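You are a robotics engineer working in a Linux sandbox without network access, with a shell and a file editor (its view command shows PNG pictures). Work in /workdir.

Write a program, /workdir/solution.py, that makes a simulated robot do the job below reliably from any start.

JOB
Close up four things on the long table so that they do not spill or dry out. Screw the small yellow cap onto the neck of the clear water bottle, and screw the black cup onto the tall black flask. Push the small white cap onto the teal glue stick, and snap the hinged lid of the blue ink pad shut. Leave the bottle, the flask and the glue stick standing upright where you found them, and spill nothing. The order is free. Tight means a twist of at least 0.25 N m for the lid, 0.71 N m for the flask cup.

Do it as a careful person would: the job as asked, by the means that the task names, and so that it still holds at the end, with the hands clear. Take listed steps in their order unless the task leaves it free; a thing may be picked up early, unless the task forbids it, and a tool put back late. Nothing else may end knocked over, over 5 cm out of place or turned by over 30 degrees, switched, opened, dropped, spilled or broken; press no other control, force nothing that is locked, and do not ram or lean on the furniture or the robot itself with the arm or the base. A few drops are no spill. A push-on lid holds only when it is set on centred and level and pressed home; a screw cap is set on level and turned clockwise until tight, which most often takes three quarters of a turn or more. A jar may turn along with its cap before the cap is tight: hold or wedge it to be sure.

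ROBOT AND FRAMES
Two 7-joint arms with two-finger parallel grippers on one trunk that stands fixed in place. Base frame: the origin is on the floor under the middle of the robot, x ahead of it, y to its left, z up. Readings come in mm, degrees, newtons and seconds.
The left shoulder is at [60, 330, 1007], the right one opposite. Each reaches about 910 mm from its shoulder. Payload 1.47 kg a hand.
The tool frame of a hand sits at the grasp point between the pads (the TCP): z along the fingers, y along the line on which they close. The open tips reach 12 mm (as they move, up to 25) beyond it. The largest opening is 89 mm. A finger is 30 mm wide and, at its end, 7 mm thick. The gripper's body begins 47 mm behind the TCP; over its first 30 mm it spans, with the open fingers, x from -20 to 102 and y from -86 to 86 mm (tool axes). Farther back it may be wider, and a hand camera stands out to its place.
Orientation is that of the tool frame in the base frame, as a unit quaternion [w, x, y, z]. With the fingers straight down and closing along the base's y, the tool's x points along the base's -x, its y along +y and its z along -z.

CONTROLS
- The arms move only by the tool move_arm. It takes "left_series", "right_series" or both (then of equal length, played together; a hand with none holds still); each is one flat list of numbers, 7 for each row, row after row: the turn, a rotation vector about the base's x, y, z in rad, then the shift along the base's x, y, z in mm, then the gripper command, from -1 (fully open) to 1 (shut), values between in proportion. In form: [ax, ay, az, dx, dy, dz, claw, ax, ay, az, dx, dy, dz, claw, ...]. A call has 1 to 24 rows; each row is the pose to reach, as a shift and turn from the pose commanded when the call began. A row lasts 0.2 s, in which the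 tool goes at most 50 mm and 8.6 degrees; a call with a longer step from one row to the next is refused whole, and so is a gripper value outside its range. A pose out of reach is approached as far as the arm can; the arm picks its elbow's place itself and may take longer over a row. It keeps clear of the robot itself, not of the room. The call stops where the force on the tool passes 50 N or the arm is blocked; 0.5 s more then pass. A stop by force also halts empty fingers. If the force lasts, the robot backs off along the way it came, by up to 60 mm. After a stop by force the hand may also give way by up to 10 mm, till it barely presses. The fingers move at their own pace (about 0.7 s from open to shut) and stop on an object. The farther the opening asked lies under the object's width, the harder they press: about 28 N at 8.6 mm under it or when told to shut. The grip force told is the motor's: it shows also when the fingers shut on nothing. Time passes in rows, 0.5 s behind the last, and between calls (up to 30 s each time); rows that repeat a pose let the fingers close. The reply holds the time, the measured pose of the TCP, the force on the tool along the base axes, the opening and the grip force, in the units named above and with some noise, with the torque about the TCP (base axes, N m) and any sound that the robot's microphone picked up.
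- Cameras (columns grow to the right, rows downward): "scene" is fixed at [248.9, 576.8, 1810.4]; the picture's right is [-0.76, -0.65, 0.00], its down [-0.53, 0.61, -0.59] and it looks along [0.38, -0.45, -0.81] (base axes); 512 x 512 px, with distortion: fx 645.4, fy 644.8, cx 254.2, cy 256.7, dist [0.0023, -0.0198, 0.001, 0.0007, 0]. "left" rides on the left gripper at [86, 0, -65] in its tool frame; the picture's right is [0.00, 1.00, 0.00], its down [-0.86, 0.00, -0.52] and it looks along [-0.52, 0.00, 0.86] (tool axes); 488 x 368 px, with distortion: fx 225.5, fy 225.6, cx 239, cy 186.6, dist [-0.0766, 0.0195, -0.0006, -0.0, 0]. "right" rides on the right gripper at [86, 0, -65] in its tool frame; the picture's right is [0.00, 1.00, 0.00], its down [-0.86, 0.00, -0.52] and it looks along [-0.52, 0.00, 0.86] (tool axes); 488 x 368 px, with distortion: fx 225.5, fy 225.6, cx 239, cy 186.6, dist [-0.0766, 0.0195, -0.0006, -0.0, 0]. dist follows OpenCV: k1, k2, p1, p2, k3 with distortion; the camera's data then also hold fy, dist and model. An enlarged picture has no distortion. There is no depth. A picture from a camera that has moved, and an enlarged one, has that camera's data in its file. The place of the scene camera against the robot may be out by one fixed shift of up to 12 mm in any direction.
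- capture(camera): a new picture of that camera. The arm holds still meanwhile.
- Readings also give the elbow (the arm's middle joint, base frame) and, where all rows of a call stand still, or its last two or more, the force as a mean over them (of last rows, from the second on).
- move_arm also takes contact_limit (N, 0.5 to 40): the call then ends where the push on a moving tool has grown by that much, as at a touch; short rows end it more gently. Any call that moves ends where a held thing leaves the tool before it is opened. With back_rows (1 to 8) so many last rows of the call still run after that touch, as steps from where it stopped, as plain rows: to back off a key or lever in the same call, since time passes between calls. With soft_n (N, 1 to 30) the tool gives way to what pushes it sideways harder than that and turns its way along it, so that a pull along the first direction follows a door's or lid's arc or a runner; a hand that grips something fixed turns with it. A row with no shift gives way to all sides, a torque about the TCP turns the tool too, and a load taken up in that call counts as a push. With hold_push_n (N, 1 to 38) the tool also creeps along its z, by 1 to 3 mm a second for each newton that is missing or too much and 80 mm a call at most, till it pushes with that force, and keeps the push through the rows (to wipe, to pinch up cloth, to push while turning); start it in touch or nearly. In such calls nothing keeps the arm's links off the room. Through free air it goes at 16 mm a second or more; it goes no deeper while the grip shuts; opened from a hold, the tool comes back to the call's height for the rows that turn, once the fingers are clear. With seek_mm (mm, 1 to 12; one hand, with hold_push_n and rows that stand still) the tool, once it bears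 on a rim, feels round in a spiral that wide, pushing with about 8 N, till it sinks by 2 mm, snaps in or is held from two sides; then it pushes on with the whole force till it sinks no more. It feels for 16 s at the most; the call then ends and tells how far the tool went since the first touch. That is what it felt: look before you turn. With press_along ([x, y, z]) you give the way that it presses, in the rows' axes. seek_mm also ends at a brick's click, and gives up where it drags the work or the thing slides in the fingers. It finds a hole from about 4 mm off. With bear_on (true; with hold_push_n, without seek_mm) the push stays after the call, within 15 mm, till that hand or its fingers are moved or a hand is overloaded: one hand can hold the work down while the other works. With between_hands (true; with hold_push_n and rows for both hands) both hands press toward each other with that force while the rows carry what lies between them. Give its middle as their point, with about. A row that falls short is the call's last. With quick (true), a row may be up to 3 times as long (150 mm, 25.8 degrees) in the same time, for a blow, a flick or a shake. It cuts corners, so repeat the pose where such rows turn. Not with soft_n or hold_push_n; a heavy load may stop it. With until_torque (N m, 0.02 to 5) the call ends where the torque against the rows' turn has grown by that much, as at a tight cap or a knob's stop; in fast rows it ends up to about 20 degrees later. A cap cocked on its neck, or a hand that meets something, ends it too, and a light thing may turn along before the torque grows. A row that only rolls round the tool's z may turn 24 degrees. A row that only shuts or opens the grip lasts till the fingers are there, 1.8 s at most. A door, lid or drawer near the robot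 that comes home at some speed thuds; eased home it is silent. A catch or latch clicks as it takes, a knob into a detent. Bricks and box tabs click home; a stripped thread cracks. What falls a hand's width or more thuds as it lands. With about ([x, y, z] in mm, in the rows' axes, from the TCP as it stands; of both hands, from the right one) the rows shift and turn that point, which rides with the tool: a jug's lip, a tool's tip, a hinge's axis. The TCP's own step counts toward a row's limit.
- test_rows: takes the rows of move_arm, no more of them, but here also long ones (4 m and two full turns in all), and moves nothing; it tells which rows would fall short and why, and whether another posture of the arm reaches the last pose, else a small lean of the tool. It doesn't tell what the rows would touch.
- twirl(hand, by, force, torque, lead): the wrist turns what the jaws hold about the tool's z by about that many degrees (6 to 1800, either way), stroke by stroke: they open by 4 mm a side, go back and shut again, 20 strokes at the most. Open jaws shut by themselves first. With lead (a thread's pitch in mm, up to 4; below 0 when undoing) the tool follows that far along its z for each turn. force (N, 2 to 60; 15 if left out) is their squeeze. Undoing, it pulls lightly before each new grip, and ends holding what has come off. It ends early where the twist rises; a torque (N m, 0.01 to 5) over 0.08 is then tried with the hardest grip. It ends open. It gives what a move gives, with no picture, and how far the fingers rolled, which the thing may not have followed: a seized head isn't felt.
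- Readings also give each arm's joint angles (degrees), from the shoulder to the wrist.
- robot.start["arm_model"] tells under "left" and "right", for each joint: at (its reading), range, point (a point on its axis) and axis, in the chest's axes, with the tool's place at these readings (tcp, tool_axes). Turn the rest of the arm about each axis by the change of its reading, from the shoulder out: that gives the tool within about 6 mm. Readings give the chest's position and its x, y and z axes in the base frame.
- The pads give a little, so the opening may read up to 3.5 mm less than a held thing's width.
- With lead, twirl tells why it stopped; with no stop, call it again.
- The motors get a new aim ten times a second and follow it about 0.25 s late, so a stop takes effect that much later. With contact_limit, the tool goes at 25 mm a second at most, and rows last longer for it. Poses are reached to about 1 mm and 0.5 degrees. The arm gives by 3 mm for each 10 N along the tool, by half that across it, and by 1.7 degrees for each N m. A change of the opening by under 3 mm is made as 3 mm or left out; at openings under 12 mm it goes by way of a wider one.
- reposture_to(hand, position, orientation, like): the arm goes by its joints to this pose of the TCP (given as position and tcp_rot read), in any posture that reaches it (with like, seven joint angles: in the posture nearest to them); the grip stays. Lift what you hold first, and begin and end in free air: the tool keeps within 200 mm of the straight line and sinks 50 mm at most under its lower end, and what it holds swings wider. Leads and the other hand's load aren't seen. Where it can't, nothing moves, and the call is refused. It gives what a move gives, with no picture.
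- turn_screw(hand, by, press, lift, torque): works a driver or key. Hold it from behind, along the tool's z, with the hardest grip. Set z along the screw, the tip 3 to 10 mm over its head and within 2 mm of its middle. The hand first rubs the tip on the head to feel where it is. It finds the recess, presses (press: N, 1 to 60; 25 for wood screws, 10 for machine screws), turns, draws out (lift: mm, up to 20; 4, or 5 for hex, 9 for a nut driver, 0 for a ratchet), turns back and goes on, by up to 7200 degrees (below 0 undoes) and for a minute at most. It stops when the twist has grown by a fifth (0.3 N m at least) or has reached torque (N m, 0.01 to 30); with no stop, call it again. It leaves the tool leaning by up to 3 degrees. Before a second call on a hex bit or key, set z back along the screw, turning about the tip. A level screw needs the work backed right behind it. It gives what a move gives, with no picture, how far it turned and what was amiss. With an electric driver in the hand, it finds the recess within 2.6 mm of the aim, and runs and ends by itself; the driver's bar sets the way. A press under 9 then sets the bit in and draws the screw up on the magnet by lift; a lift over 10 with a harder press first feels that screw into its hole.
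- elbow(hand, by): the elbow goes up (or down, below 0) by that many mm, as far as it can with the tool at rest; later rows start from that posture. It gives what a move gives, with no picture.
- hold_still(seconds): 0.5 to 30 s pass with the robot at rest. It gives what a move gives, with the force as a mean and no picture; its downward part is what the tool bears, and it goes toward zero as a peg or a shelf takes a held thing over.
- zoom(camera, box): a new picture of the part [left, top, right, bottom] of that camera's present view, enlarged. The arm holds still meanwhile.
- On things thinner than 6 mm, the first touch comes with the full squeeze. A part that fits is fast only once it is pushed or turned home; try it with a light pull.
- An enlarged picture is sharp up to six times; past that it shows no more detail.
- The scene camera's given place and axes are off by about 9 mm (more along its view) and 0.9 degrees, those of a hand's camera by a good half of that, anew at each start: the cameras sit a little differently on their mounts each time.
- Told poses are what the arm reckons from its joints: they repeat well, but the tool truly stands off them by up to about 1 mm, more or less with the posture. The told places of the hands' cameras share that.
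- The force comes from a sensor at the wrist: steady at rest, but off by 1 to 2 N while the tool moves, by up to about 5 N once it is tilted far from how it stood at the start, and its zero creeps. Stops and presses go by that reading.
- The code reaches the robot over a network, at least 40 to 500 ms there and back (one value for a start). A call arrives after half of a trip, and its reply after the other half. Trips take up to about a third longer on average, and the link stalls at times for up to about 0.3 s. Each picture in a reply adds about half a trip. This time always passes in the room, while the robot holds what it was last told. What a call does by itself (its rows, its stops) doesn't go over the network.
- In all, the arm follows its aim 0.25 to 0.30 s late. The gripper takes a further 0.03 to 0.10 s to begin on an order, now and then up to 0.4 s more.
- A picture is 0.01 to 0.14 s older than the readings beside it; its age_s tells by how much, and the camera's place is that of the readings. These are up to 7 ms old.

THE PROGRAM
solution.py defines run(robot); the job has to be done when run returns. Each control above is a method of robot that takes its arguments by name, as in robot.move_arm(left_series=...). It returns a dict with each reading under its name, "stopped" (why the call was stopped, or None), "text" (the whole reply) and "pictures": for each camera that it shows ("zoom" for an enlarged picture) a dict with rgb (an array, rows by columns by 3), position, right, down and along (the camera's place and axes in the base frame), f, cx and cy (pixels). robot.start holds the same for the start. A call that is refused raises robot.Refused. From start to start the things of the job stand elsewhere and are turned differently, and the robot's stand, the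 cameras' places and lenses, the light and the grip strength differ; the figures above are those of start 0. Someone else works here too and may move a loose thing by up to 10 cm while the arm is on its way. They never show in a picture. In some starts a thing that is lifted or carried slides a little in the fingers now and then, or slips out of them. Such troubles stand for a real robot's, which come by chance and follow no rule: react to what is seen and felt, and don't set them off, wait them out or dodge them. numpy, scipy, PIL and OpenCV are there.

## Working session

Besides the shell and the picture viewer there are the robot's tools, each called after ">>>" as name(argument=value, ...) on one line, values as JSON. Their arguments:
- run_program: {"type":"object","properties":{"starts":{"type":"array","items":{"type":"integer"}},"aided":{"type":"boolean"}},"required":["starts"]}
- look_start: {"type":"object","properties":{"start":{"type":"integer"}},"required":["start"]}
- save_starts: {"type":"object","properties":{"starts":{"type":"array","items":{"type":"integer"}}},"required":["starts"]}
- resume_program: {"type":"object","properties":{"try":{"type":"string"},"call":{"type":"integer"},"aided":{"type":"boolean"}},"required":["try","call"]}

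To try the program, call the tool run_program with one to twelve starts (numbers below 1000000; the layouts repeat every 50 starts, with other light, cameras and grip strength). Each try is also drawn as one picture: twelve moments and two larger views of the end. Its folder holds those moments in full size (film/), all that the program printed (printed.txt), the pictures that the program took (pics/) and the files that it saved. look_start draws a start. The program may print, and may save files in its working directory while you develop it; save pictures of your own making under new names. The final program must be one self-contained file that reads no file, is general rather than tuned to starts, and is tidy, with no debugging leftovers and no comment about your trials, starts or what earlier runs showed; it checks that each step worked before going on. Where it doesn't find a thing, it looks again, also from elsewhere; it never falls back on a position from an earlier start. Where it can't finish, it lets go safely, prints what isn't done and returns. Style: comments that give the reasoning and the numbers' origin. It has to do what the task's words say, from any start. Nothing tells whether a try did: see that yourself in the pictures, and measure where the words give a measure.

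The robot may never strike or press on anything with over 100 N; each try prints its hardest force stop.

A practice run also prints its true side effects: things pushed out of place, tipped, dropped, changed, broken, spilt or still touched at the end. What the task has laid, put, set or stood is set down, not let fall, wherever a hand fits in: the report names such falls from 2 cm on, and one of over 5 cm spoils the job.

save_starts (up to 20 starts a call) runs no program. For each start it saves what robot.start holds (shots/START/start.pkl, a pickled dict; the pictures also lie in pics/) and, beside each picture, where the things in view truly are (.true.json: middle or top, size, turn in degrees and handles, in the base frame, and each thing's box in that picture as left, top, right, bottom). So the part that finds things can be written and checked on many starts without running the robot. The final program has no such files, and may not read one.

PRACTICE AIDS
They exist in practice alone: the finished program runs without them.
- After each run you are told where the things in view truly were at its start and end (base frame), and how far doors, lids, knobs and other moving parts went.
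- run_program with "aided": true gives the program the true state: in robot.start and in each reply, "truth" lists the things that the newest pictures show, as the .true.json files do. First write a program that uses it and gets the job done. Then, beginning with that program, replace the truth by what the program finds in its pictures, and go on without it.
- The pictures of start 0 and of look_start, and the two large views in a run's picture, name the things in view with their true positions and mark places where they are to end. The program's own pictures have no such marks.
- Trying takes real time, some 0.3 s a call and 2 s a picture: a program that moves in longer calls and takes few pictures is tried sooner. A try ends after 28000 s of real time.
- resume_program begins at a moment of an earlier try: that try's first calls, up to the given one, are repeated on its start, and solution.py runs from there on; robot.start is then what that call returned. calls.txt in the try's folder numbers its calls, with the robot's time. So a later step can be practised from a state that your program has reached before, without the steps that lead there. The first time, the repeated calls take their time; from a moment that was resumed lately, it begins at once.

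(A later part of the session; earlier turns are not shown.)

```bash
cd /workdir; cat dev/p1_see.py
```

```text
"""Close up the bottle, the flask, the glue stick and the ink pad."""
import itertools
from collections import namedtuple

import cv2
import numpy as np
from scipy.optimize import least_squares
from scipy.spatial import ConvexHull
from scipy.spatial.transform import Rotation

HANDS = ("left", "right")
UP = np.array([0.0, 0.0, 1.0])
TABLE = 720.0
CAMERA_AT = np.array([86.0, 0.0, -65.0])
CAMERA_AXES = np.array([[0, 1, 0], [-0.8558, 0, -0.5173], [-0.5173, 0, 0.8558]]).T
NODES = np.linspace(0, 1, 12)


def raised(parts, lift):
    return [(kind, radius, height + lift, *more) for kind, radius, height, *more in parts]


YELLOW = [("foot", 15.8, 0), ("side", 15.7, 1, 9), ("top", 12.5, 10, 3.0)]
WHITE = [("foot", 12.5, 0), ("side", 12.5, 1, 26), ("top", 11.0, 27.2, 1.6), ("foot", 12.5, 27.6), ("foot", 11.4, 28.8)]
CUP = [("foot", 37.1, 0.3), ("side", 36.4, 3, 25), ("side", 35, 30, 26), ("top", 27.7, 59.5, 6.3)]
GLUE = [("foot", 12.5, 0), ("side", 12.5, 2, 64)]
BOTTLE = [("side", 31, 15, 40), ("side", 32.2, 63, 50), ("foot", 32, 63.3), ("foot", 32, 113)]
FLASK = [("side", 37.5, 4, 184), ("foot", 38, 189.5)]
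OUTLINES = {
    "yellow": YELLOW, "white": WHITE, "cup": CUP,
    "glue": GLUE + [("top", 8, 88, 0), ("foot", 8, 81.8), ("side", 8, 82, 6)],
    "bottle": BOTTLE + [("top", 15.9, 200, 0), ("foot", 15.6, 197)],
    "flask": FLASK + [("foot", 38, 1), ("side", 27.4, 204, 44), ("top", 25.5, 252.1, 1.9), ("top", 22.6, 253, 0), ("foot", 22.6, 253)],
    "capped glue": GLUE + raised(WHITE, 68),
    "capped bottle": BOTTLE + raised(YELLOW[2:], 203.3) + [("foot", 15.6, 197)],
    "capped flask": FLASK + [("foot", 38, 1)] + raised(CUP[1:], 199.2),
    "bottle side": BOTTLE + [("foot", 15.9, 197.7), ("foot", 15.9, 201.4)],
    "flask side": FLASK,
    "bottle top": [("top", 15.9, 200, 0), ("foot", 15.6, 197)],
    "flask top": [("top", 22.6, 253, 0), ("foot", 22.6, 253), ("top", 25, 254.8, 0), ("foot", 25, 255),
                  ("top", 25.5, 252.1, 1.9)],
    "capped bottle top": raised(YELLOW[1:], 203.3) + [("foot", 15.6, 197)],
    "capped flask top": raised(CUP, 199.2),
}
OUTLINES.update({"glue top": OUTLINES["glue"], "capped glue top": OUTLINES["capped glue"]})
BULK = {
    "yellow": [(16, 13)], "white": [(12.5, 29)], "cup": [(37, 66)], "glue": [(12.5, 97)],
    "bottle": [(32, 160), (19, 217)], "flask": [(38, 265)],
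}
LIES = {"standing": 0, "lying": 90, "upturned": 180}
SILHOUETTES = {"yellow": YELLOW, "white": WHITE[:3], "cup": CUP}
BORES = {"white": 10.0, "cup": 30.3}
for _name in SILHOUETTES:
    _radius, _height = BULK[_name][0]
    BULK["lying " + _name] = [(np.hypot(_radius, _height / 2), 2 * _radius)]
    BULK["standing " + _name] = BULK["upturned " + _name] = BULK[_name]
COLOURS = {
    "yellow": [("yellow", 0, 13), ("yellow", 8, 13)],
    "white": [("white", 0, 29), ("white", 6, 29)],
    "cup": [("dark", 0, 66), ("dark", 20, 66), ("dark", -20, 66), ("dark", 36, 20), ("dark", 36, 40)],
    "glue": [("teal", 12, 15), ("teal", 12, 35), ("teal", 12, 55)],
    "bottle": [("green", 32, 65), ("green", 32, 69), ("white", 32, 100), ("yellow", 15, 199)],
    "flask": [("dark", 38, 20), ("dark", 38, 70), ("dark", 38, 120), ("dark", 38, 170), ("dark", 28, 225)],
}


def turn(vector):
    return Rotation.from_rotvec(np.radians(vector)).as_matrix()


def unit(v):
    return v / np.maximum(np.linalg.norm(v, axis=-1, keepdims=True), 1e-9)


def ramp(value, low, high):
    return np.clip((value - low) / (high - low), 0, 1)


def lines(ends):
    ends = np.array(ends, float)
    return ends[:, :1] + NODES[:, None] * (ends[:, 1:] - ends[:, :1])


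def round_outline(parts, eye):
    far, bearing = np.hypot(eye[:, :1], eye[:, 1:2]), np.arctan2(eye[:, 1:2], eye[:, :1])
    curves = []
    for kind, radius, height, *more in parts:
        graze = np.arccos(np.minimum(radius / far, 1))
        for sign in (1, -1):
            if kind == "side":
                angle, r, h = graze, radius, height + NODES * more[0] * (graze > 0.4)
            else:
                angle = graze + (np.pi * ((kind == "top") == (eye[:, 2:] > height)) - graze) * NODES
                slope = np.arctan2(np.abs(radius - far * np.cos(angle)), np.abs(eye[:, 2:] - height))
                r, h = radius + sum(more) * np.cos(slope), height + sum(more) * np.sin(slope)
            angle = bearing + sign * angle + 0 * NODES
            curves.append(np.stack([r * np.cos(angle), r * np.sin(angle), h + 0 * angle], -1))
    return np.stack(curves, 1)


class View:
    def __init__(self, picture, mount):
        self.picture, self.mount = picture, mount
        told = np.array([picture["right"], picture["down"], picture["along"]]).T
        self.tool = Rotation.from_matrix(told @ CAMERA_AXES.T).as_matrix()
        self.tcp = picture["position"] - self.tool @ CAMERA_AT
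        self.eye = self.tcp + self.tool @ mount[0]
        self.axes = self.tool @ mount[1]
        self.maps = {}

    def pixels(self, points):
        p = self.picture
        local = ((points - self.eye) @ self.axes).astype(np.float32)
        depth = np.maximum(local[..., 2], 20)
        x, y = local[..., 0] / depth, local[..., 1] / depth
        if "dist" in p:
            k1, k2, p1, p2, k3 = map(float, p["dist"])
            r = x * x + y * y
            s = 1 + r * (k1 + r * (k2 + r * k3))
            x, y = (x * s + 2 * p1 * x * y + p2 * (r + 2 * x * x),
                    y * s + 2 * p2 * x * y + p1 * (r + 2 * y * y))
        return np.stack([p["cx"] + p["f"] * x, p["cy"] + p.get("fy", p["f"]) * y], -1)

    def read(self, image, pixels):
        flat = np.clip(pixels, -9, 9999).astype(np.float32).reshape(len(pixels), -1, 2)
        return cv2.remap(image, flat, None, cv2.INTER_LINEAR).reshape(pixels.shape[:-1] + image.shape[2:])

    def colour(self, name):
        if name not in self.maps:
            rgb = cv2.GaussianBlur(self.picture["rgb"].astype(np.float32), (0, 0), 0.7)
            r, g, b = np.moveaxis(rgb / (rgb.sum(2, keepdims=True) + 15), 2, 0)
            light = rgb.mean(2) / np.median(rgb)
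            self.maps.update(
                yellow=ramp(g - b, 0.06, 0.16) * ramp(r - g, 0.16, 0.1),
                teal=ramp(g - r, 0.08, 0.18) * ramp(abs(g - b), 0.14, 0.08),
                blue=ramp(b - g, 0.06, 0.13),
                green=ramp(g - r, 0.03, 0.1) * ramp(g - b, 0, 0.04),
                white=ramp(light, 1.3, 2.0) * ramp(abs(r - b), 0.12, 0.07),
                dark=np.maximum(ramp(light, 0.7, 0.45), ramp(light, 1.5, 1.0) * ramp(b - r, -0.03, 0.01))
                * ramp(b - g, 0.12, 0.07))
        return self.maps[name]

    def edges(self, weights, blur):
        if (weights, blur) not in self.maps:
            lab = cv2.cvtColor(self.picture["rgb"].astype(np.float32) / 255, cv2.COLOR_RGB2Lab)
            lab = cv2.GaussianBlur(lab * np.float32(weights), (0, 0), blur)
            gx, gy = (cv2.Scharr(lab, -1, *order, scale=blur / 32) for order in ((1, 0), (0, 1)))
            tensor = np.dstack([(gx * gx).sum(2), (gx * gy).sum(2), (gy * gy).sum(2)])
            size = 2 * int(2 * blur + 1) + 1
            strongest = cv2.dilate(np.sqrt(tensor[..., 0] + tensor[..., 2]), np.ones((size, size)))
            self.maps[weights, blur] = tensor / (strongest[..., None] + 0.7) ** 2
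        return self.maps[weights, blur]

    def match(self, curves, blur, weights=(1, 2, 2)):
        at = self.pixels(curves)
        tx, ty = np.moveaxis(np.gradient(at, axis=-2), -1, 0)
        xx, xy, yy = np.moveaxis(self.read(self.edges(weights, blur), at), -1, 0)
        across = np.sqrt(np.maximum(xx * ty * ty - 2 * xy * tx * ty + yy * tx * tx, 0))
        along = np.sqrt(np.maximum(xx * tx * tx + 2 * xy * tx * ty + yy * ty * ty, 0))
        return (across - along).sum((1, 2)) / (np.hypot(tx, ty).sum((1, 2)) + 1e-6)


def climb(score, centre, span, samples=3000):
    random = np.random.default_rng(0)
    span = np.array(span, float)
    trials = centre + span * random.uniform(-1, 1, (samples, len(span)))
    for stage in range(11):
        values = score(trials, 2.0 if stage < 3 else 0.9)
        best = trials[np.argsort(-values)[:20 if stage < 3 else 6]]
        steps = span * 0.08 * 0.68 ** stage * random.normal(size=(300, len(span)))
        trials = np.vstack([best, best[random.integers(len(best), size=300)] + steps])
    return best[0], values.max()


FINGER = [((16, 50.5, -28), (16, 50.5, 5)), ((16, 46, 7.45), (16, 49.7, 7.45)),
          ((-11, 44.4, 9.7), (9, 44.4, 9.7)), ((-15.7, 44.4, -24), (-15.7, 44.4, 5))]
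FINGERS = lines(np.concatenate([FINGER, np.multiply(FINGER, (1, -1, 1))])) + (1.7, 0, 0)


def fit_fingers(pictures, mount, span):
    views = [View(p, mount) for p in pictures]

    def score(trials, blur):
        points = (FINGERS - mount[0] - trials[:, None, None, :3]) @ turn(trials[:, 3:] * UP)[:, None] + mount[0]
        return np.mean([v.match(v.tcp + points @ v.tool.T, blur) for v in views], 0)

    best, quality = climb(score, np.zeros(4), span, 20000)
    return (mount[0] + best[:3], turn(best[3] * UP) @ mount[1]), quality


def fit_floor(pictures, mount):
    sift = cv2.SIFT_create(1500, contrastThreshold=0.02)
    found = [sift.detectAndCompute(cv2.normalize(cv2.cvtColor(p["rgb"], cv2.COLOR_RGB2GRAY), None, 0, 255,
                                                 cv2.NORM_MINMAX), None) for p in pictures]
    if min(len(keys) for keys, _ in found) < 20:
        return mount
    pairs = [(a.queryIdx, a.trainIdx) for a, b in cv2.BFMatcher().knnMatch(found[0][1], found[1][1], k=2)
             if a.distance < 0.8 * b.distance]
    if len(pairs) < 20:
        return mount
    rays = []
    for p, (keys, _), chosen in zip(pictures, found, zip(*pairs)):
        lens = np.array([[p["f"], 0, p["cx"]], [0, p["fy"], p["cy"]], [0, 0, 1]])
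        pixels = np.array([[keys[i].pt] for i in chosen]) - 0.25
        rays.append(np.c_[cv2.undistortPoints(pixels, lens, np.array(p["dist"], float))[:, 0], np.ones(len(chosen))])

    def misses(lean):
        spots = []
        for p, ray in zip(pictures, rays):
            view = View(p, (mount[0], turn([*lean, 0]) @ mount[1]))
            ray = ray @ view.axes.T
            spots.append(view.eye[:2] - ray[:, :2] * view.eye[2] / np.minimum(ray[:, 2:], -0.1))
        return spots[0] - spots[1]

    on_floor = np.linalg.norm(misses([0, 0]), axis=1) < 45
    if on_floor.sum() < 20:
        return mount
    best = least_squares(lambda lean: misses(lean)[on_floor].ravel(), [0.0, 0.0], loss="cauchy", f_scale=2.5)
    return mount[0], turn([*best.x, 0]) @ mount[1]


PAD_BASE = [((-36, -55, 0), (-36, 55, 0)), ((-36, -55, 9), (34, -55, 9)), ((-36, 55, 9), (34, 55, 9))]
PAD_OUTLINES = {
    "pad": lines(PAD_BASE + [((38, -55, 14), (48, -55, 80)), ((38, 55, 14), (48, 55, 80)),
                             ((49, -53, 82), (49, 53, 82))]),
    "shut pad": lines([((-36, -53, 12), (-36, 53, 12)), ((36, -53, 17), (36, 53, 17)),
                       ((-34, -55, 15), (34, -55, 15)), ((-34, 55, 15), (34, 55, 15))]),
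}


def on_table(place, height=0.0):
    place = np.asarray(place, float)
    return np.concatenate([place[..., :2], np.full(place.shape[:-1] + (1,), TABLE + height)], -1)


def likeness(shape, places, view):
    feet = on_table(places)
    toward = unit((view.eye - feet) * (1, 1, 0))
    if shape in PAD_OUTLINES:
        spots = [("blue", feet + (x, y, 12)) for x in (-22, 22) for y in (-40, 40)]
    else:
        spots = [(colour, feet + r * toward + h * UP) for colour, r, h in COLOURS[shape.split()[-1]]]
    return np.mean([view.read(view.colour(colour), view.pixels(p)) for colour, p in spots], 0)


def resting(shape, places):
    lie, name = shape.split()
    frames = turn(places[:, 2:] * UP) @ turn([0, LIES[lie], 0])
    return on_table(places, BULK[shape][0][1] / 2) - BULK[name][0][1] / 2 * frames[:, :, 2], frames


def placed(curves, origins, frames):
    return origins[:, None, None] + curves @ np.swapaxes(frames, 1, 2)[:, None]


def outline(shape, places, eye):
    feet = on_table(places)
    if shape in PAD_OUTLINES:
        curves = PAD_OUTLINES[shape] @ turn(-places[:, 2:] * UP)[:, None]
    elif shape.split()[0] in LIES:
        mouths, frames = resting(shape, places)
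        curves = round_outline(SILHOUETTES[shape.split()[1]], np.einsum("ni,nij->nj", eye - mouths, frames))
        return placed(curves, mouths, frames)
    else:
        curves = round_outline(OUTLINES[shape], eye - feet)
    return feet[:, None, None] + curves


def fit(shape, view, near, span=14):
    weights = (0.2, 0, 3) if "bottle top" in shape else (1, 2, 2)
    return climb(lambda trials, blur: view.match(outline(shape, trials, view.eye), blur, weights),
                 near, [span, span, 20 * ("pad" in shape)])


def attitude(name, view, near):
    angles = np.pi / 2 * (np.arange(4)[:, None] + NODES)
    bore = BORES.get(name, 0) * np.stack([np.cos(angles), np.sin(angles), 0 * angles], -1)

    def fits(shape):
        def score(trials, blur):
            mouths, frames = resting(shape, trials)
            shown = (name in BORES) * ((unit(mouths - view.eye) * frames[:, :, 2]).sum(1) > 0.25)
            return (view.match(outline(shape, trials, view.eye), blur)
                    + 0.3 * shown * (view.match(placed(bore, mouths, frames), blur) - 0.35))

        for side in (0, 180) if "lying" in shape else (0,):
            place, quality = climb(score, near + (0, 0, side), [18, 18, 90 * ("lying" in shape)], 5000)
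            yield quality, shape, place

    return max((found for lie in LIES for found in fits(f"{lie} {name}")), key=lambda found: found[0])


def search(shape, views, taken, last):
    def colours(places):
        return np.array([likeness(shape, places, v) for v in views])

    def each(places, blur=1.2):
        edges = np.array([v.match(outline(shape, places, v.eye), blur) for v in views])
        return edges * (0.2 + 0.8 * colours(places))

    grid = np.moveaxis(np.mgrid[200:960:6.0, -620:720:6.0, 0:1][..., 0], 0, -1)
    tint = colours(grid.reshape(-1, 3)).sum(0).reshape(grid.shape[:2])
    tint -= 0.7 * cv2.blur(tint, (25, 25))
    for place, radius in taken:
        tint[np.linalg.norm(grid[..., :2] - place[:2], axis=-1) < radius] = -np.inf
    grid = grid.reshape(-1, 3)[np.argsort(-tint.ravel())[:3000 if "cup" in shape or "flask" in shape else 800]]
    if "lying" in shape:
        grid = np.concatenate([grid[::2] + (0, 0, azimuth) for azimuth in range(0, 180, 30)])
    scores = each(grid).sum(0)
    if last is not None:
        away = np.linalg.norm(grid[:, :2] - last[:2], axis=1)
        scores *= 1 + 0.25 * (away < 12) + 0.25 * (away < 120)
    near = grid[scores.argmax()] + np.mgrid[-6:7:2, -6:7:2, 0:1].reshape(3, -1).T
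    scores = each(near)
    best = scores.sum(0).argmax()
    return near[best], np.sort(scores[:, best])[-2:].mean()
```

```bash
cd /workdir; cat dev/p2_move.py
```

```text
class Trouble(Exception):
    """A step did not go as it should."""


OPEN = 88.7
HIGH = 1090.0


def orientation(pose):
    angles = np.asarray(pose, float)[..., 3:] * (1, -1, 1)
    return Rotation.from_euler("ZYZ", angles, degrees=True).as_matrix() * (1, -1, -1)


def shifted(pose, shift):
    return pose + np.r_[shift, 0, 0, 0]


def turned(pose, yaw):
    return pose + (0, 0, 0, yaw, 0, 0)


def backed(pose, distance):
    return shifted(pose, -distance * orientation(pose)[:, 2])


def between(a, b, step, turn_step):
    count = max(np.linalg.norm((b - a)[:3]) / step, np.abs((b - a)[3:]).sum() / turn_step)
    return np.linspace(a, b, int(count) + 2)[1:]


def fingertip(gap):
    return np.sqrt(55 ** 2 - (gap / 2 - 8.9) ** 2) - 30


def hand_balls(gap):
    tip, side = fingertip(gap), gap / 2
    half = [(x, side + 3.5, tip - z, 5) for x in (-11, 0, 11) for z in (4, 14, 24, 34)]
    half += [(0, side + 13, tip - 46, 17), (0, side + 26, tip - 62, 17), (0, side / 2 + 30, -75, 19),
             (0, 20, -67, 20), (0, 18, -110, 39)]
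    middle = [(0, 0, -150, 48), (0, 0, -195, 48), (0, 0, -245, 55), (-50, 0, -105, 30),
              (86, 0, -65, 23), (55, 0, -95, 22)]
    return np.concatenate([half, np.multiply(half, (1, -1, 1, 1)), middle])


def place_balls(balls, poses):
    centres = poses[:, None, :3] + balls[:, :3] @ np.swapaxes(orientation(poses), 1, 2)
    return np.c_[centres.reshape(-1, 3), np.tile(balls[:, 3], len(poses))]


def room(balls, posts):
    x, y, radius, low, high = posts.T
    beside = np.hypot(balls[:, :1] - x, balls[:, 1:2] - y) - radius
    over = np.maximum(balls[:, 2:3] - high, low - balls[:, 2:3])
    return (np.hypot(np.maximum(beside, 0), np.maximum(over, 0)) - balls[:, 3:]).min()


def clearance(chain, balls, posts):
    poses = np.concatenate([chain[:1]] + [between(a, b, 12, 12) for a, b in zip(chain, chain[1:])])
    return room(place_balls(balls, poses), posts)


class Arm:
    def __init__(self, robot, hand):
        self.robot, self.hand = robot, hand
        self.side = 1 if hand == "left" else -1
        model = robot.start["arm_model"][hand]
        chest, axes = np.array(robot.start["chest position"]), np.array(robot.start["chest axes"])
        self.zero, self.limits = np.array(model["at"]), np.array(model["range"])
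        self.pivots, self.hinges = chest + model["point"] @ axes, unit(model["axis"] @ axes)
        self.tool = chest + model["tcp"] @ axes, (model["tool_axes"] @ axes).T
        self.shoulder = self.pivots[0]
        self.mount = CAMERA_AT, CAMERA_AXES
        self.sag, self.claw, self.load, self.parked = np.zeros(3), -1.0, None, False
        self.read(robot.start)
        self.angles = np.array([np.degrees(np.arctan2(self.axes[1, 0], self.axes[0, 0])), 0, 0])

    def forward(self, joints):
        spin, shift, pivots, hinges = np.eye(3), np.zeros(3), [], []
        for step, pivot, hinge in zip(turn(self.hinges * (joints - self.zero)[:, None]), self.pivots, self.hinges):
            pivots.append(spin @ pivot + shift)
            hinges.append(spin @ hinge)
            shift, spin = shift + spin @ (pivot - step @ pivot), spin @ step
        return spin @ self.tool[0] + shift, spin @ self.tool[1], np.array(pivots), np.array(hinges)

    def inverse(self, pose, joints):
        goal = orientation(pose)
        for _ in range(50):
            tcp, axes, pivots, hinges = self.forward(joints)
            error = np.r_[(pose[:3] - tcp) / 300, Rotation.from_matrix(goal @ axes.T).as_rotvec()]
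            size = np.linalg.norm(error)
            if size < 2e-3:
                return joints
            jacobian = np.r_[np.cross(hinges, tcp - pivots).T / 300, hinges.T]
            step = jacobian.T @ np.linalg.solve(jacobian @ jacobian.T + 0.003 * np.eye(6), error * min(1, 0.4 / size))
            joints = np.clip(joints + np.degrees(step), self.limits[:, 0] + 8, self.limits[:, 1] - 8)
        return None

    def bearing(self, point):
        return np.degrees(np.arctan2(point[1] - self.shoulder[1], point[0] - self.shoulder[0]))

    def stretch(self, pose):
        along = orientation(pose)[:, 2]
        reach = pose[:3] - 247 * along - self.shoulder
        return np.hypot(reach @ along, np.linalg.norm(np.cross(reach, along)) - 76)

    def above(self, pose, level=HIGH):
        pose = np.r_[pose[:2], max(pose[2], level), pose[3:]]
        inward = unit((self.shoulder - pose[:3]) * (1, 1, 0))
        for _ in range(30):
            if self.stretch(pose) < 625:
                break
            pose = shifted(pose, 10 * inward)
        return pose

    def postures(self, chain):
        swing = -self.side * self.bearing(chain[0])
        wrists = [(0, 60, 0)] if abs(chain[0][5]) < 135 else [(150 * s, 35, 0) for s in (-self.side, self.side)]
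        for wrist in wrists:
            found = [np.array([swing, 10, 0, 100, *wrist], float)]
            for pose in chain:
                found.append(self.inverse(pose, found[-1]))
                if found[-1] is None:
                    break
            else:
                return found[1:]
        return None

    def forearm(self, joints):
        _, _, pivots, hinges = self.forward(joints)
        back = hinges[4] * np.sign(hinges[4] @ (pivots[3] - pivots[4]))
        straight = [[*(pivots[4] + d * back), 52] for d in range(0, 341, 56)]
        bent = [[*(pivots[4] + d * back + self.side * aside * hinges[5]), 44] for d, aside in ((0, 62), (50, 62), (100, 42))]
        return np.array(straight + bent)

    def read(self, reply):
        def get(key):
            return np.array(reply[f"{self.hand}_{key}"], float)

        self.reply = reply
        self.at = get("position") + self.sag
        self.axes = Rotation.from_quat(np.roll(get("tcp_rot"), -1)).as_matrix()
        self.force, self.torque = get("wrist_force"), get("wrist_torque")
        self.gap, self.joints = get("finger_gap"), get("joint angles")

    @property
    def pose(self):
        return np.r_[self.at, self.angles]

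    @property
    def eye(self):
        return self.at + self.axes @ self.mount[0]

    def series(self, rows):
        return {f"{self.hand}_series": [float(v) for row in rows for v in (*row, self.claw)]}

    def rows(self, poses):
        spins = Rotation.from_matrix(orientation(poses) @ self.axes.T).as_rotvec()
        return list(np.c_[spins, poses[:, :3] - self.at])

    def play(self, rows, **options):
        lead = int(np.degrees(np.linalg.norm(rows[0][:3])) / 8)
        rows = list(np.linspace(np.zeros(6), rows[0], lead + 2)[1:-1]) + rows + rows[-1:] * 2
        self.read(self.robot.move_arm(**self.series(rows), **options))
        return self.reply["stopped"]

    def follow(self, poses, **options):
        for first in range(0, len(poses), 20):
            part = poses[first:first + 20]
            passed = np.concatenate([between(a, b, 1e9, 0.25) for a, b in zip([self.pose, *part], part)])
            stopped = self.play(self.rows(part), **options)
            self.angles = passed[(orientation(passed) * self.axes).sum((1, 2)).argmax(), 3:]
            if stopped:
                return stopped
        return None

    def move(self, goal, step=35, **options):
        return self.follow(between(self.pose, goal, step, 6.5), **options)

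    def go(self, goal, step=35, within=3.0, **options):
        for _ in range(3):
            stopped = self.move(goal, step, **options)
            if stopped:
                raise Trouble(stopped)
            if self.load and self.gap < 8:
                raise Trouble(f"the {self.hand} hand is empty")
            miss = np.linalg.norm(self.at - goal[:3]) + np.abs(self.angles - goal[3:]).sum() / 2
            if miss < within:
                break
        if miss > within + 3:
            raise Trouble(f"the {self.hand} arm fell short by {miss:.0f} mm")

    def check(self, chain):
        poses = np.concatenate([between(a, b, 1e9, 90) for a, b in zip([self.pose, *chain], chain)])
        text = self.robot.test_rows(**self.series(self.rows(poses[:24])))["text"]
        if "fall short" in text:
            raise Trouble(text)

    def swing(self, pose, joints):
        self.read(self.robot.reposture_to(
            hand=self.hand, position=pose[:3].tolist(), like=joints.tolist(),
            orientation=np.roll(Rotation.from_matrix(orientation(pose)).as_quat(), 1).tolist()))
        if self.reply["stopped"] or np.linalg.norm(self.at - pose[:3]) > 10:
            raise Trouble(f"the {self.hand} arm did not get there: {self.reply['stopped']}")
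        self.angles = pose[3:].copy()

    def grip(self, gap):
        self.claw = float(np.clip(1 - 2 * gap / OPEN, -1, 1))
        self.play([np.zeros(6)])

    def nudge(self, shift):
        return self.play([np.r_[0, 0, 0, shift]])

    def feel(self):
        readings = []
        for _ in range(3):
            self.read(self.robot.hold_still(seconds=0.5))
            readings.append([self.force, self.torque])
        return np.mean(readings, 0)

    def view(self, points=None):
        if points is None:
            picture = self.robot.capture(camera=self.hand)["pictures"][self.hand]
        else:
            wide = self.robot.start["pictures"][self.hand]
            now = dict(wide, position=self.at + self.axes @ CAMERA_AT,
                       **dict(zip(("right", "down", "along"), (self.axes @ CAMERA_AXES).T)))
            pixels = View(now, self.mount).pixels(points.reshape(-1, 3))
            size = np.array(wide["rgb"].shape[1::-1])
            half = size * np.clip((np.ptp(pixels, axis=0) / size).max(), 1 / 6, 1) / 2
            middle = np.clip((pixels.min(0) + pixels.max(0)) / 2, half, size - half)
            box = [int(round(v)) for v in (*(middle - half), *(middle + half))]
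            picture = self.robot.zoom(camera=self.hand, box=box)["pictures"]["zoom"]
        view = View(picture, self.mount)
        self.sag, self.at = self.sag + view.tcp - self.at, view.tcp
        return view

    def calibrate(self):
        pictures = [self.robot.start["pictures"][self.hand]]
        self.go(turned(self.pose, -70 * self.side * np.sign(self.joints[6])))
        pictures.append(self.view().picture)
        rough, _ = fit_fingers(pictures, self.mount, [15, 12, 18, 1.5])
        self.mount, quality = fit_fingers(pictures, fit_floor(pictures, rough), [3, 3, 3, 0.5])
        if quality < 0.3:
            raise Trouble(f"the {self.hand} camera does not show its fingers")
        return [View(p, self.mount) for p in pictures]
```

```bash
cd /workdir; cat dev/p3_job.py
```

```text
Grip = namedtuple("Grip", "height width opening tilts")
GRIPS = {
    "yellow": Grip(26.8, 31.5, 55, (0, 18)),
    "white": Grip(33, 24.5, 48, (0, 20, 32, 45)),
    "cup": Grip(55, 72.5, OPEN, (0, 18, 32)),
    "bottle": Grip(210, 28, 56, (20, 32, 45)),
    "capped bottle": Grip(215, 31.5, 58, (20, 32, 45)),
    "flask": Grip(230, 55.5, 82, (20, 32, 45)),
    "capped flask": Grip(242, 72.5, OPEN, (20, 32, 45)),
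    "capped glue": Grip(102, 24.5, 48, (0, 20, 32, 45)),
}
FLIP = (58, -32)
Cap = namedtuple("Cap", "name rim seated home step slack tight aim stiffness")
CAPS = {
    "bottle": Cap("yellow", 213, 206, 203.3, 1.3, 3.0, 0.25, 0.38, 0.015),
    "flask": Cap("cup", 255, 203, 199.2, 1.8, 5.5, 0.71, 0.92, 0.05),
    "glue": Cap("white", 88, 69, 68, 1.0, 6.0, None, None, None),
}
FOUND = {"pad": 0.2, "bottle": 0.12, "flask": 0.15, "glue": 0.2, "yellow": 0.25, "white": 0.25, "cup": 0.18}
HOLD_HEIGHT, HOLD_TILT = 120, 75
HOLD_WIDTH = {"bottle": 61.5, "flask": 74.1}
Plan = namedtuple("Plan", "cost arm chain joints")
Fetch = namedtuple("Fetch", "cost pick put")
Screw = namedtuple("Screw", "cost hold fetch twist")


def grip_of(shape):
    grip = GRIPS.get(shape) or GRIPS[shape.split()[1]]
    return grip._replace(height=BULK[shape][0][1] / 2 + 8) if "lying" in shape else grip


def grip_height(shape, tilt):
    grip, tilt = grip_of(shape), np.radians(abs(tilt))
    return max(grip.height, fingertip(grip.width) * np.cos(tilt) + 16 * np.sin(tilt) + 2)


def cap_grip(shape, place, yaw, tilt):
    pose, sine = np.r_[on_table(place, grip_height(shape, tilt)), yaw, tilt, 0], np.sin(np.radians(tilt))
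    return shifted(pose, -14 * sine * abs(sine) * outward(pose))


def handling(arm, first, carried, last):
    start, end = backed(first, 70), backed(last, 70)
    return [arm.above(start), start, first, *carried, last, end, arm.above(end)]


def outward(pose):
    return np.array([np.cos(np.radians(pose[3])), np.sin(np.radians(pose[3])), 0])


def as_posts(balls):
    return np.c_[balls[:, :2], balls[:, 3], balls[:, 2] - balls[:, 3], balls[:, 2] + balls[:, 3]]


def cheapest(plans):
    return min(filter(None, plans), key=lambda plan: plan.cost, default=None)


def spread(spots, costs, count, apart):
    for _ in range(count):
        if len(spots):
            best = spots[costs.argmin()]
            rest = np.linalg.norm(spots - best, axis=1) >= apart
            spots, costs = spots[rest], costs[rest]
            yield best


class Planner:
    def __init__(self, arms):
        self.arms, self.place, self.found = arms, {}, {}
        self.capped, self.shut, self.failed, self.lie = set(), set(), [], {}

    def shape(self, name):
        if name == "pad":
            return "shut pad" if name in self.capped else name
        return "capped " + name if name in self.capped else self.lie.get(name, name)

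    def tipped(self, name):
        return self.shape(name).split()[0] in ("lying", "upturned")

    def posts(self, *skip, **moved):
        posts = [(0, 0, 1, 0, 1)]
        for name, place in {**self.place, **moved}.items():
            if name in skip:
                continue
            if name != "pad":
                posts += [(*place[:2], radius, TABLE, TABLE + height) for radius, height in BULK[self.lie.get(name, name)]]
                continue
            parts = [(x, y, 22, 19) for x in (-18, 18) for y in (-38, -13, 13, 38)]
            if "pad" not in self.capped:
                parts += [(47, y, 13, 85) for y in np.linspace(-46, 46, 7)]
            posts += [(*(place[:2] + turn(place[2] * UP)[:2, :2] @ (x, y)), radius, TABLE, TABLE + height)
                      for x, y, radius, height in parts]
        return np.array(posts, float)

    def choose(self, options, balls, posts, need=5):
        ranked = []
        for cost, arm, chain in options:
            stretch = max(arm.stretch(pose) for pose in chain)
            space = clearance(np.array(chain), balls, posts) if stretch < 638 else 0
            if space > need:
                cost += 3 * max(0, 30 - space) + max(0, arm.stretch(chain[len(chain) // 2]) - 590)
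                cost += 60 * sum(np.abs(pose - chain[0]).max() < 8 for pose in self.failed)
                ranked.append(Plan(cost, arm, chain, None))
        for plan in sorted(ranked, key=lambda plan: plan.cost)[:12]:
            joints = plan.arm.postures(plan.chain)
            if joints and room(np.concatenate([plan.arm.forearm(q) for q in joints]), posts) > 15:
                return plan._replace(joints=joints)
        return None

    def stances(self, arm, point, tilts, swerves=(0, 20, 40, 60, 80, 100), roll=0):
        for tilt, swerve in itertools.product(tilts, {s * a for a in swerves for s in (1, -1)}):
            yield 0.5 * tilt + 0.2 * abs(swerve), np.r_[point, arm.bearing(point) + swerve, tilt, roll]

    def pick(self, arm, name, tilt, posts):
        shape = self.shape(name)
        point = on_table(self.place[name], grip_height(shape, tilt))
        options = [(cost, arm, [arm.above(backed(pose, 70)), backed(pose, 70), pose])
                   for cost, pose in self.stances(arm, point, [tilt])]
        return self.choose(options, hand_balls(grip_of(shape).opening), posts)

    def put(self, arm, vessel, place, tilt, posts):
        cap, options = CAPS[vessel], []
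        for cost, seat in self.stances(arm, on_table(place, cap.home + grip_height(cap.name, tilt)), [tilt]):
            over = shifted(seat, (cap.rim - cap.home + 15) * UP)
            look = shifted(over, 20 * UP - 62 * outward(over))
            options.append((cost, arm, [arm.above(look), look, over, seat, backed(seat, 70)]))
        return self.choose(options, hand_balls(GRIPS[cap.name].opening), posts)

    def fetch(self, arms, vessel, place, posts):
        cap, plans = CAPS[vessel].name, []
        for arm, tilt in itertools.product(arms, GRIPS[cap].tilts):
            if plans and 1.0 * tilt > min(plan.cost for plan in plans):
                continue
            put = self.put(arm, vessel, place, tilt, np.r_[self.posts(cap, vessel), posts])
            pick = put and self.pick(arm, cap, tilt, np.r_[self.posts(cap, **{vessel: place}), posts])
            if pick:
                plans.append(Fetch(pick.cost + put.cost, pick, put))
        return cheapest(plans)

    def push_on(self):
        if "glue" in self.capped:
            pick = cheapest(self.pick(arm, "glue", tilt, self.posts("glue"))
                            for arm in self.arms for tilt in GRIPS["capped glue"].tilts)
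            return pick and Fetch(pick.cost, pick, None)
        return self.fetch(self.arms, "glue", self.place["glue"], np.zeros((0, 5)))

    def lifting(self, arm, start, goal, name, posts):
        radius = BULK["lying " + name][0][0]
        middle = (on_table(self.place[name], BULK[name][0][1] / 2) - start[:3]) @ orientation(start)
        balls = np.r_[hand_balls(GRIPS[name].width), [[*middle, radius]]]
        options = []
        for lift, share in itertools.product((15, 45), np.arange(0, 0.9, 0.08)):
            low = shifted(start, lift * UP)
            rise = np.r_[(low + share * (goal - low))[:2], low[2], goal[3:] if share else low[3:]]
            if share and not self.inside(rise[None, :2], 25):
                continue
            for level in (goal[2], goal[2] + 60, HIGH):
                chain = [low, rise, arm.above(rise, level), arm.above(goal, level), goal]
                options.append((0.5 * np.linalg.norm((goal - rise)[:2]) + lift + 0.5 * (level - goal[2]), arm, chain))
        need = min(15, clearance(np.array([start, goal])[:1], balls, posts) - 2,
                   clearance(goal[None], balls, posts) - 2)
        plan = self.choose(options, balls, posts, need)
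        back = backed(start, 70)
        return plan.chain if plan else [shifted(start, 15 * UP), back, arm.above(back), arm.above(goal), goal]

    def screw_on(self, vessel, place):
        cap = CAPS[vessel]
        top, holder = sorted(self.arms, key=lambda arm: np.linalg.norm(arm.shoulder[:2] - self.found[cap.name][:2]))
        seat = np.r_[on_table(place, cap.home + GRIPS[cap.name].height), top.bearing(place), 0, 0]
        if top.stretch(backed(seat, 70)) > 630:
            return None
        options = []
        for cost, pose in self.stances(holder, on_table(place, HOLD_HEIGHT), [HOLD_TILT], (0, 15, 30, 45), 180):
            pose = shifted(pose, -3 * outward(pose))
            options.append((cost, holder, [holder.above(backed(pose, 110), HIGH + 30), backed(pose, 110), pose]))
        hold = self.choose(options, hand_balls(OPEN), self.posts(vessel), need=8)
        if not hold:
            return None
        held_by = as_posts(np.r_[place_balls(hand_balls(OPEN), hold.chain[-1][None]), holder.forearm(hold.joints[-1])])
        chain = [top.above(backed(seat, 70)), backed(seat, 70), seat, turned(seat, 150), seat, turned(seat, -150)]
        twist = self.choose([(0, top, chain)], hand_balls(OPEN), np.r_[self.posts(cap.name, vessel), held_by])
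        if not twist or vessel in self.capped:
            return twist and Screw(hold.cost + twist.cost, hold, None, twist)
        fetch = self.fetch([top], vessel, place, held_by)
        return fetch and Screw(hold.cost + fetch.cost + twist.cost, hold, fetch, twist)

    def inside(self, points, margin):
        corners = np.array([p[:2] for p in self.found.values()])
        sides = ConvexHull(corners, qhull_options="QJ").equations
        return (points @ sides[:, :2].T + sides[:, 2]).max(-1) < margin

    def low_path(self, name, goal, lift):
        start, radius = self.place[name][:2], BULK[name][0][0]
        posts = self.posts(name)
        posts = posts[(posts[:, 4] > TABLE + lift - 12) | (posts[:, 3] == 0)]
        random = np.random.default_rng(0)
        bends = np.array([start, goal[:2]]) + random.normal(size=(1500, 2, 2)) * random.uniform(0, 150, (1500, 1, 1))
        bends[0] = np.linspace(start, goal[:2], 4)[1:3]
        paths = np.concatenate([np.tile(start, (1500, 1, 1)), bends, np.tile(goal[:2], (1500, 1, 1))], 1)
        steps = np.diff(paths, axis=1)
        points = (paths[:, :-1, None] + steps[:, :, None] * np.linspace(0, 1, 16)[:, None]).reshape(1500, -1, 2)
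        gaps = np.linalg.norm(points[:, :, None] - posts[:, :2], axis=-1) - posts[:, 2] - radius
        spare = (gaps - np.minimum(np.minimum(gaps[0, 0], gaps[0, -1]) - 1, 14)).min((1, 2))
        costs = np.linalg.norm(steps, axis=-1).sum(1) + 6 * np.maximum(0, 35 - gaps.min(2)).mean(1)
        costs[(spare < 0) | ~self.inside(points, 25).all(1)] = np.inf
        if np.isinf(costs.min()):
            return None
        return paths[costs.argmin()] if costs.argmin() else paths[0, ::3]

    def carry(self, name, goal):
        shape = self.shape(name)
        grip = GRIPS[shape]
        for lift in (15, 45, 105):
            path = self.low_path(name, goal, lift)
            if path is None:
                continue
            options = []
            for arm in self.arms:
                farthest = max(path, key=lambda p: np.linalg.norm(p - arm.shoulder[:2]))
                for cost, pose in self.stances(arm, on_table(farthest), grip.tilts, (0, 20, 40, 60)):
                    way = [np.r_[on_table(point, grip_height(shape, pose[4])), pose[3:]] for point in path]
                    chain = handling(arm, way[0], [shifted(p, lift * UP) for p in way], way[-1])
                    options.append((cost + 2 * (lift - 15), arm, chain))
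            plan = self.choose(options, hand_balls(grip.opening), self.posts(name))
            if plan:
                return plan
        return None

    def free_spots(self, name):
        spots = np.mgrid[200:900:20.0, -500:600:20.0].reshape(2, -1).T
        spots = spots[self.inside(spots, 10)]
        posts = self.posts(name)
        gaps = (np.linalg.norm(spots[:, None] - posts[:, :2], axis=-1) - posts[:, 2]).min(1) - BULK[name][0][0]
        return np.c_[spots, np.zeros(len(spots))][gaps > 25], gaps[gaps > 25]

    def bring_near(self, vessel):
        spots, gaps = self.free_spots(vessel)
        reach = np.max([np.linalg.norm(spots[:, :2] - arm.shoulder[:2], axis=1) for arm in self.arms], 0)
        costs = 0.3 * np.linalg.norm(spots - self.place[vessel], axis=1) + np.abs(reach - 600) - np.minimum(gaps, 80)
        found = []
        for spot in spread(spots, costs, 40, 30):
            work = self.screw_on(vessel, spot)
            plan = work and self.carry(vessel, spot)
            if plan:
                found.append(plan._replace(cost=plan.cost + work.cost))
            if len(found) == 3:
                break
        return cheapest(found)

    def cap_grips(self, name, place, tilts, aligned):
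        for arm, tilt in itertools.product(self.arms, tilts):
            swerves = (place[2] + np.array([0, 180]) - arm.bearing(place) + 180) % 360 - 180
            for swerve in swerves[np.abs(swerves) < 125] if aligned else np.arange(-100, 101, 20):
                pose = cap_grip(self.shape(name), place, arm.bearing(place) + swerve, tilt)
                yield 0.2 * abs(swerve) + 0.3 * abs(tilt), arm, pose

    def quarter_turn(self, name, place, aligned):
        options, lying = [], "lying" in self.shape(name)
        for cost, arm, first in self.cap_grips(name, place, FLIP, aligned):
            rising = first[4] < 0
            if aligned and rising != (np.cos(np.radians(first[3] - place[2])) > 0):
                continue
            held = (on_table(place, BULK[self.shape(name)][0][1] / 2) - first[:3]) @ orientation(first)
            last = np.r_[on_table(place, BULK[name if lying else "lying " + name][0][1] / 2), first[3], sum(FLIP) - first[4], 0]
            last = shifted(last, -orientation(last) @ held)
            level = np.linalg.norm(held) + BULK["lying " + name][0][0] + 8
            carried = [np.r_[on_table(pose, level), pose[3:]] for pose in (first, last)]
            options.append((cost + 30 * rising, arm, handling(arm, first, carried, last)))
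        return self.choose(options, hand_balls(GRIPS[name].opening), self.posts(name), need=10)

    def move_cap(self, name, goal):
        shape, place = self.shape(name), self.place[name]
        options, lying = [], "lying" in shape
        for cost, arm, first in self.cap_grips(name, place, (0, 20, 40, FLIP[0]), lying):
            ahead = arm.bearing(goal)
            yaw = ahead + (goal[2] - ahead + 90) % 180 - 90 if lying else first[3] + ahead - arm.bearing(place)
            last = cap_grip(shape, goal, yaw, first[4])
            for lift in (15, 45, 115):
                chain = handling(arm, first, [shifted(pose, lift * UP) for pose in (first, last)], last)
                options.append((cost + lift, arm, chain))
        balls = np.r_[hand_balls(GRIPS[name].opening), [[0, 0, 14, BULK["lying " + name][0][0]]]]
        return self.choose(options, balls, self.posts(name))

    def recover(self, name):
        place, found, shape = self.place[name], self.found[name], self.shape(name)
        plan = self.tipped(name) and self.inside(place[None, :2], 20) and self.quarter_turn(name, place, "lying" in shape)
        if plan:
            return plan
        spots, gaps = self.free_spots(name)
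        far = np.linalg.norm((spots - found)[:, :2], axis=1)
        better = self.tipped(name) | (far < np.linalg.norm((place - found)[:2]) - 40)
        for spot in spread(spots[better], (0.3 * far - np.minimum(gaps, 100))[better], 15, 60):
            site = self.tipped(name) and self.quarter_turn(name, spot, False)
            if site or not self.tipped(name):
                plan = self.move_cap(name, np.r_[spot[:2], site.chain[2][3] if site else 0])
            if plan:
                return plan
        return None

    def sweep(self, arm, aside, angles):
        place = self.place["pad"]
        back = turn(place[2] * UP)[:, 0]
        pose = np.r_[on_table(place) + aside * np.cross(UP, back), angles]
        axes = orientation(pose)
        half, drop = np.abs(np.array([back, UP]) @ axes[:, :2]) @ (16, 7)
        corners = [(65 + 22 * np.tan(np.radians(pose[4])), 60), (42, 66), (21, 64), (5, 57), (-8, 46), (-30, 36)]
        way = [shifted(pose, (x + half) * back + (z + drop) * UP - fingertip(0) * axes[:, 2]) for x, z in corners]
        look, press = backed(way[0], 100), shifted(way[-1], -18 * UP - (half - 7) * back)
        return [arm.above(look), look, backed(way[0], 45), *way, shifted(press, 12 * UP), press, backed(press, 100)]

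    def snap(self):
        options = [(cost + 0.5 * abs(aside) + 0.1 * abs(roll), arm, self.sweep(arm, aside, pose[3:]))
                   for arm, aside, roll in itertools.product(self.arms, (0, -22, 22, -42, 42), (0, 90, -90))
                   for cost, pose in self.stances(arm, on_table(self.place["pad"]), (0, 18, 32), (0, 30), roll)]
        return self.choose(options, hand_balls(0), self.posts("pad"))
```

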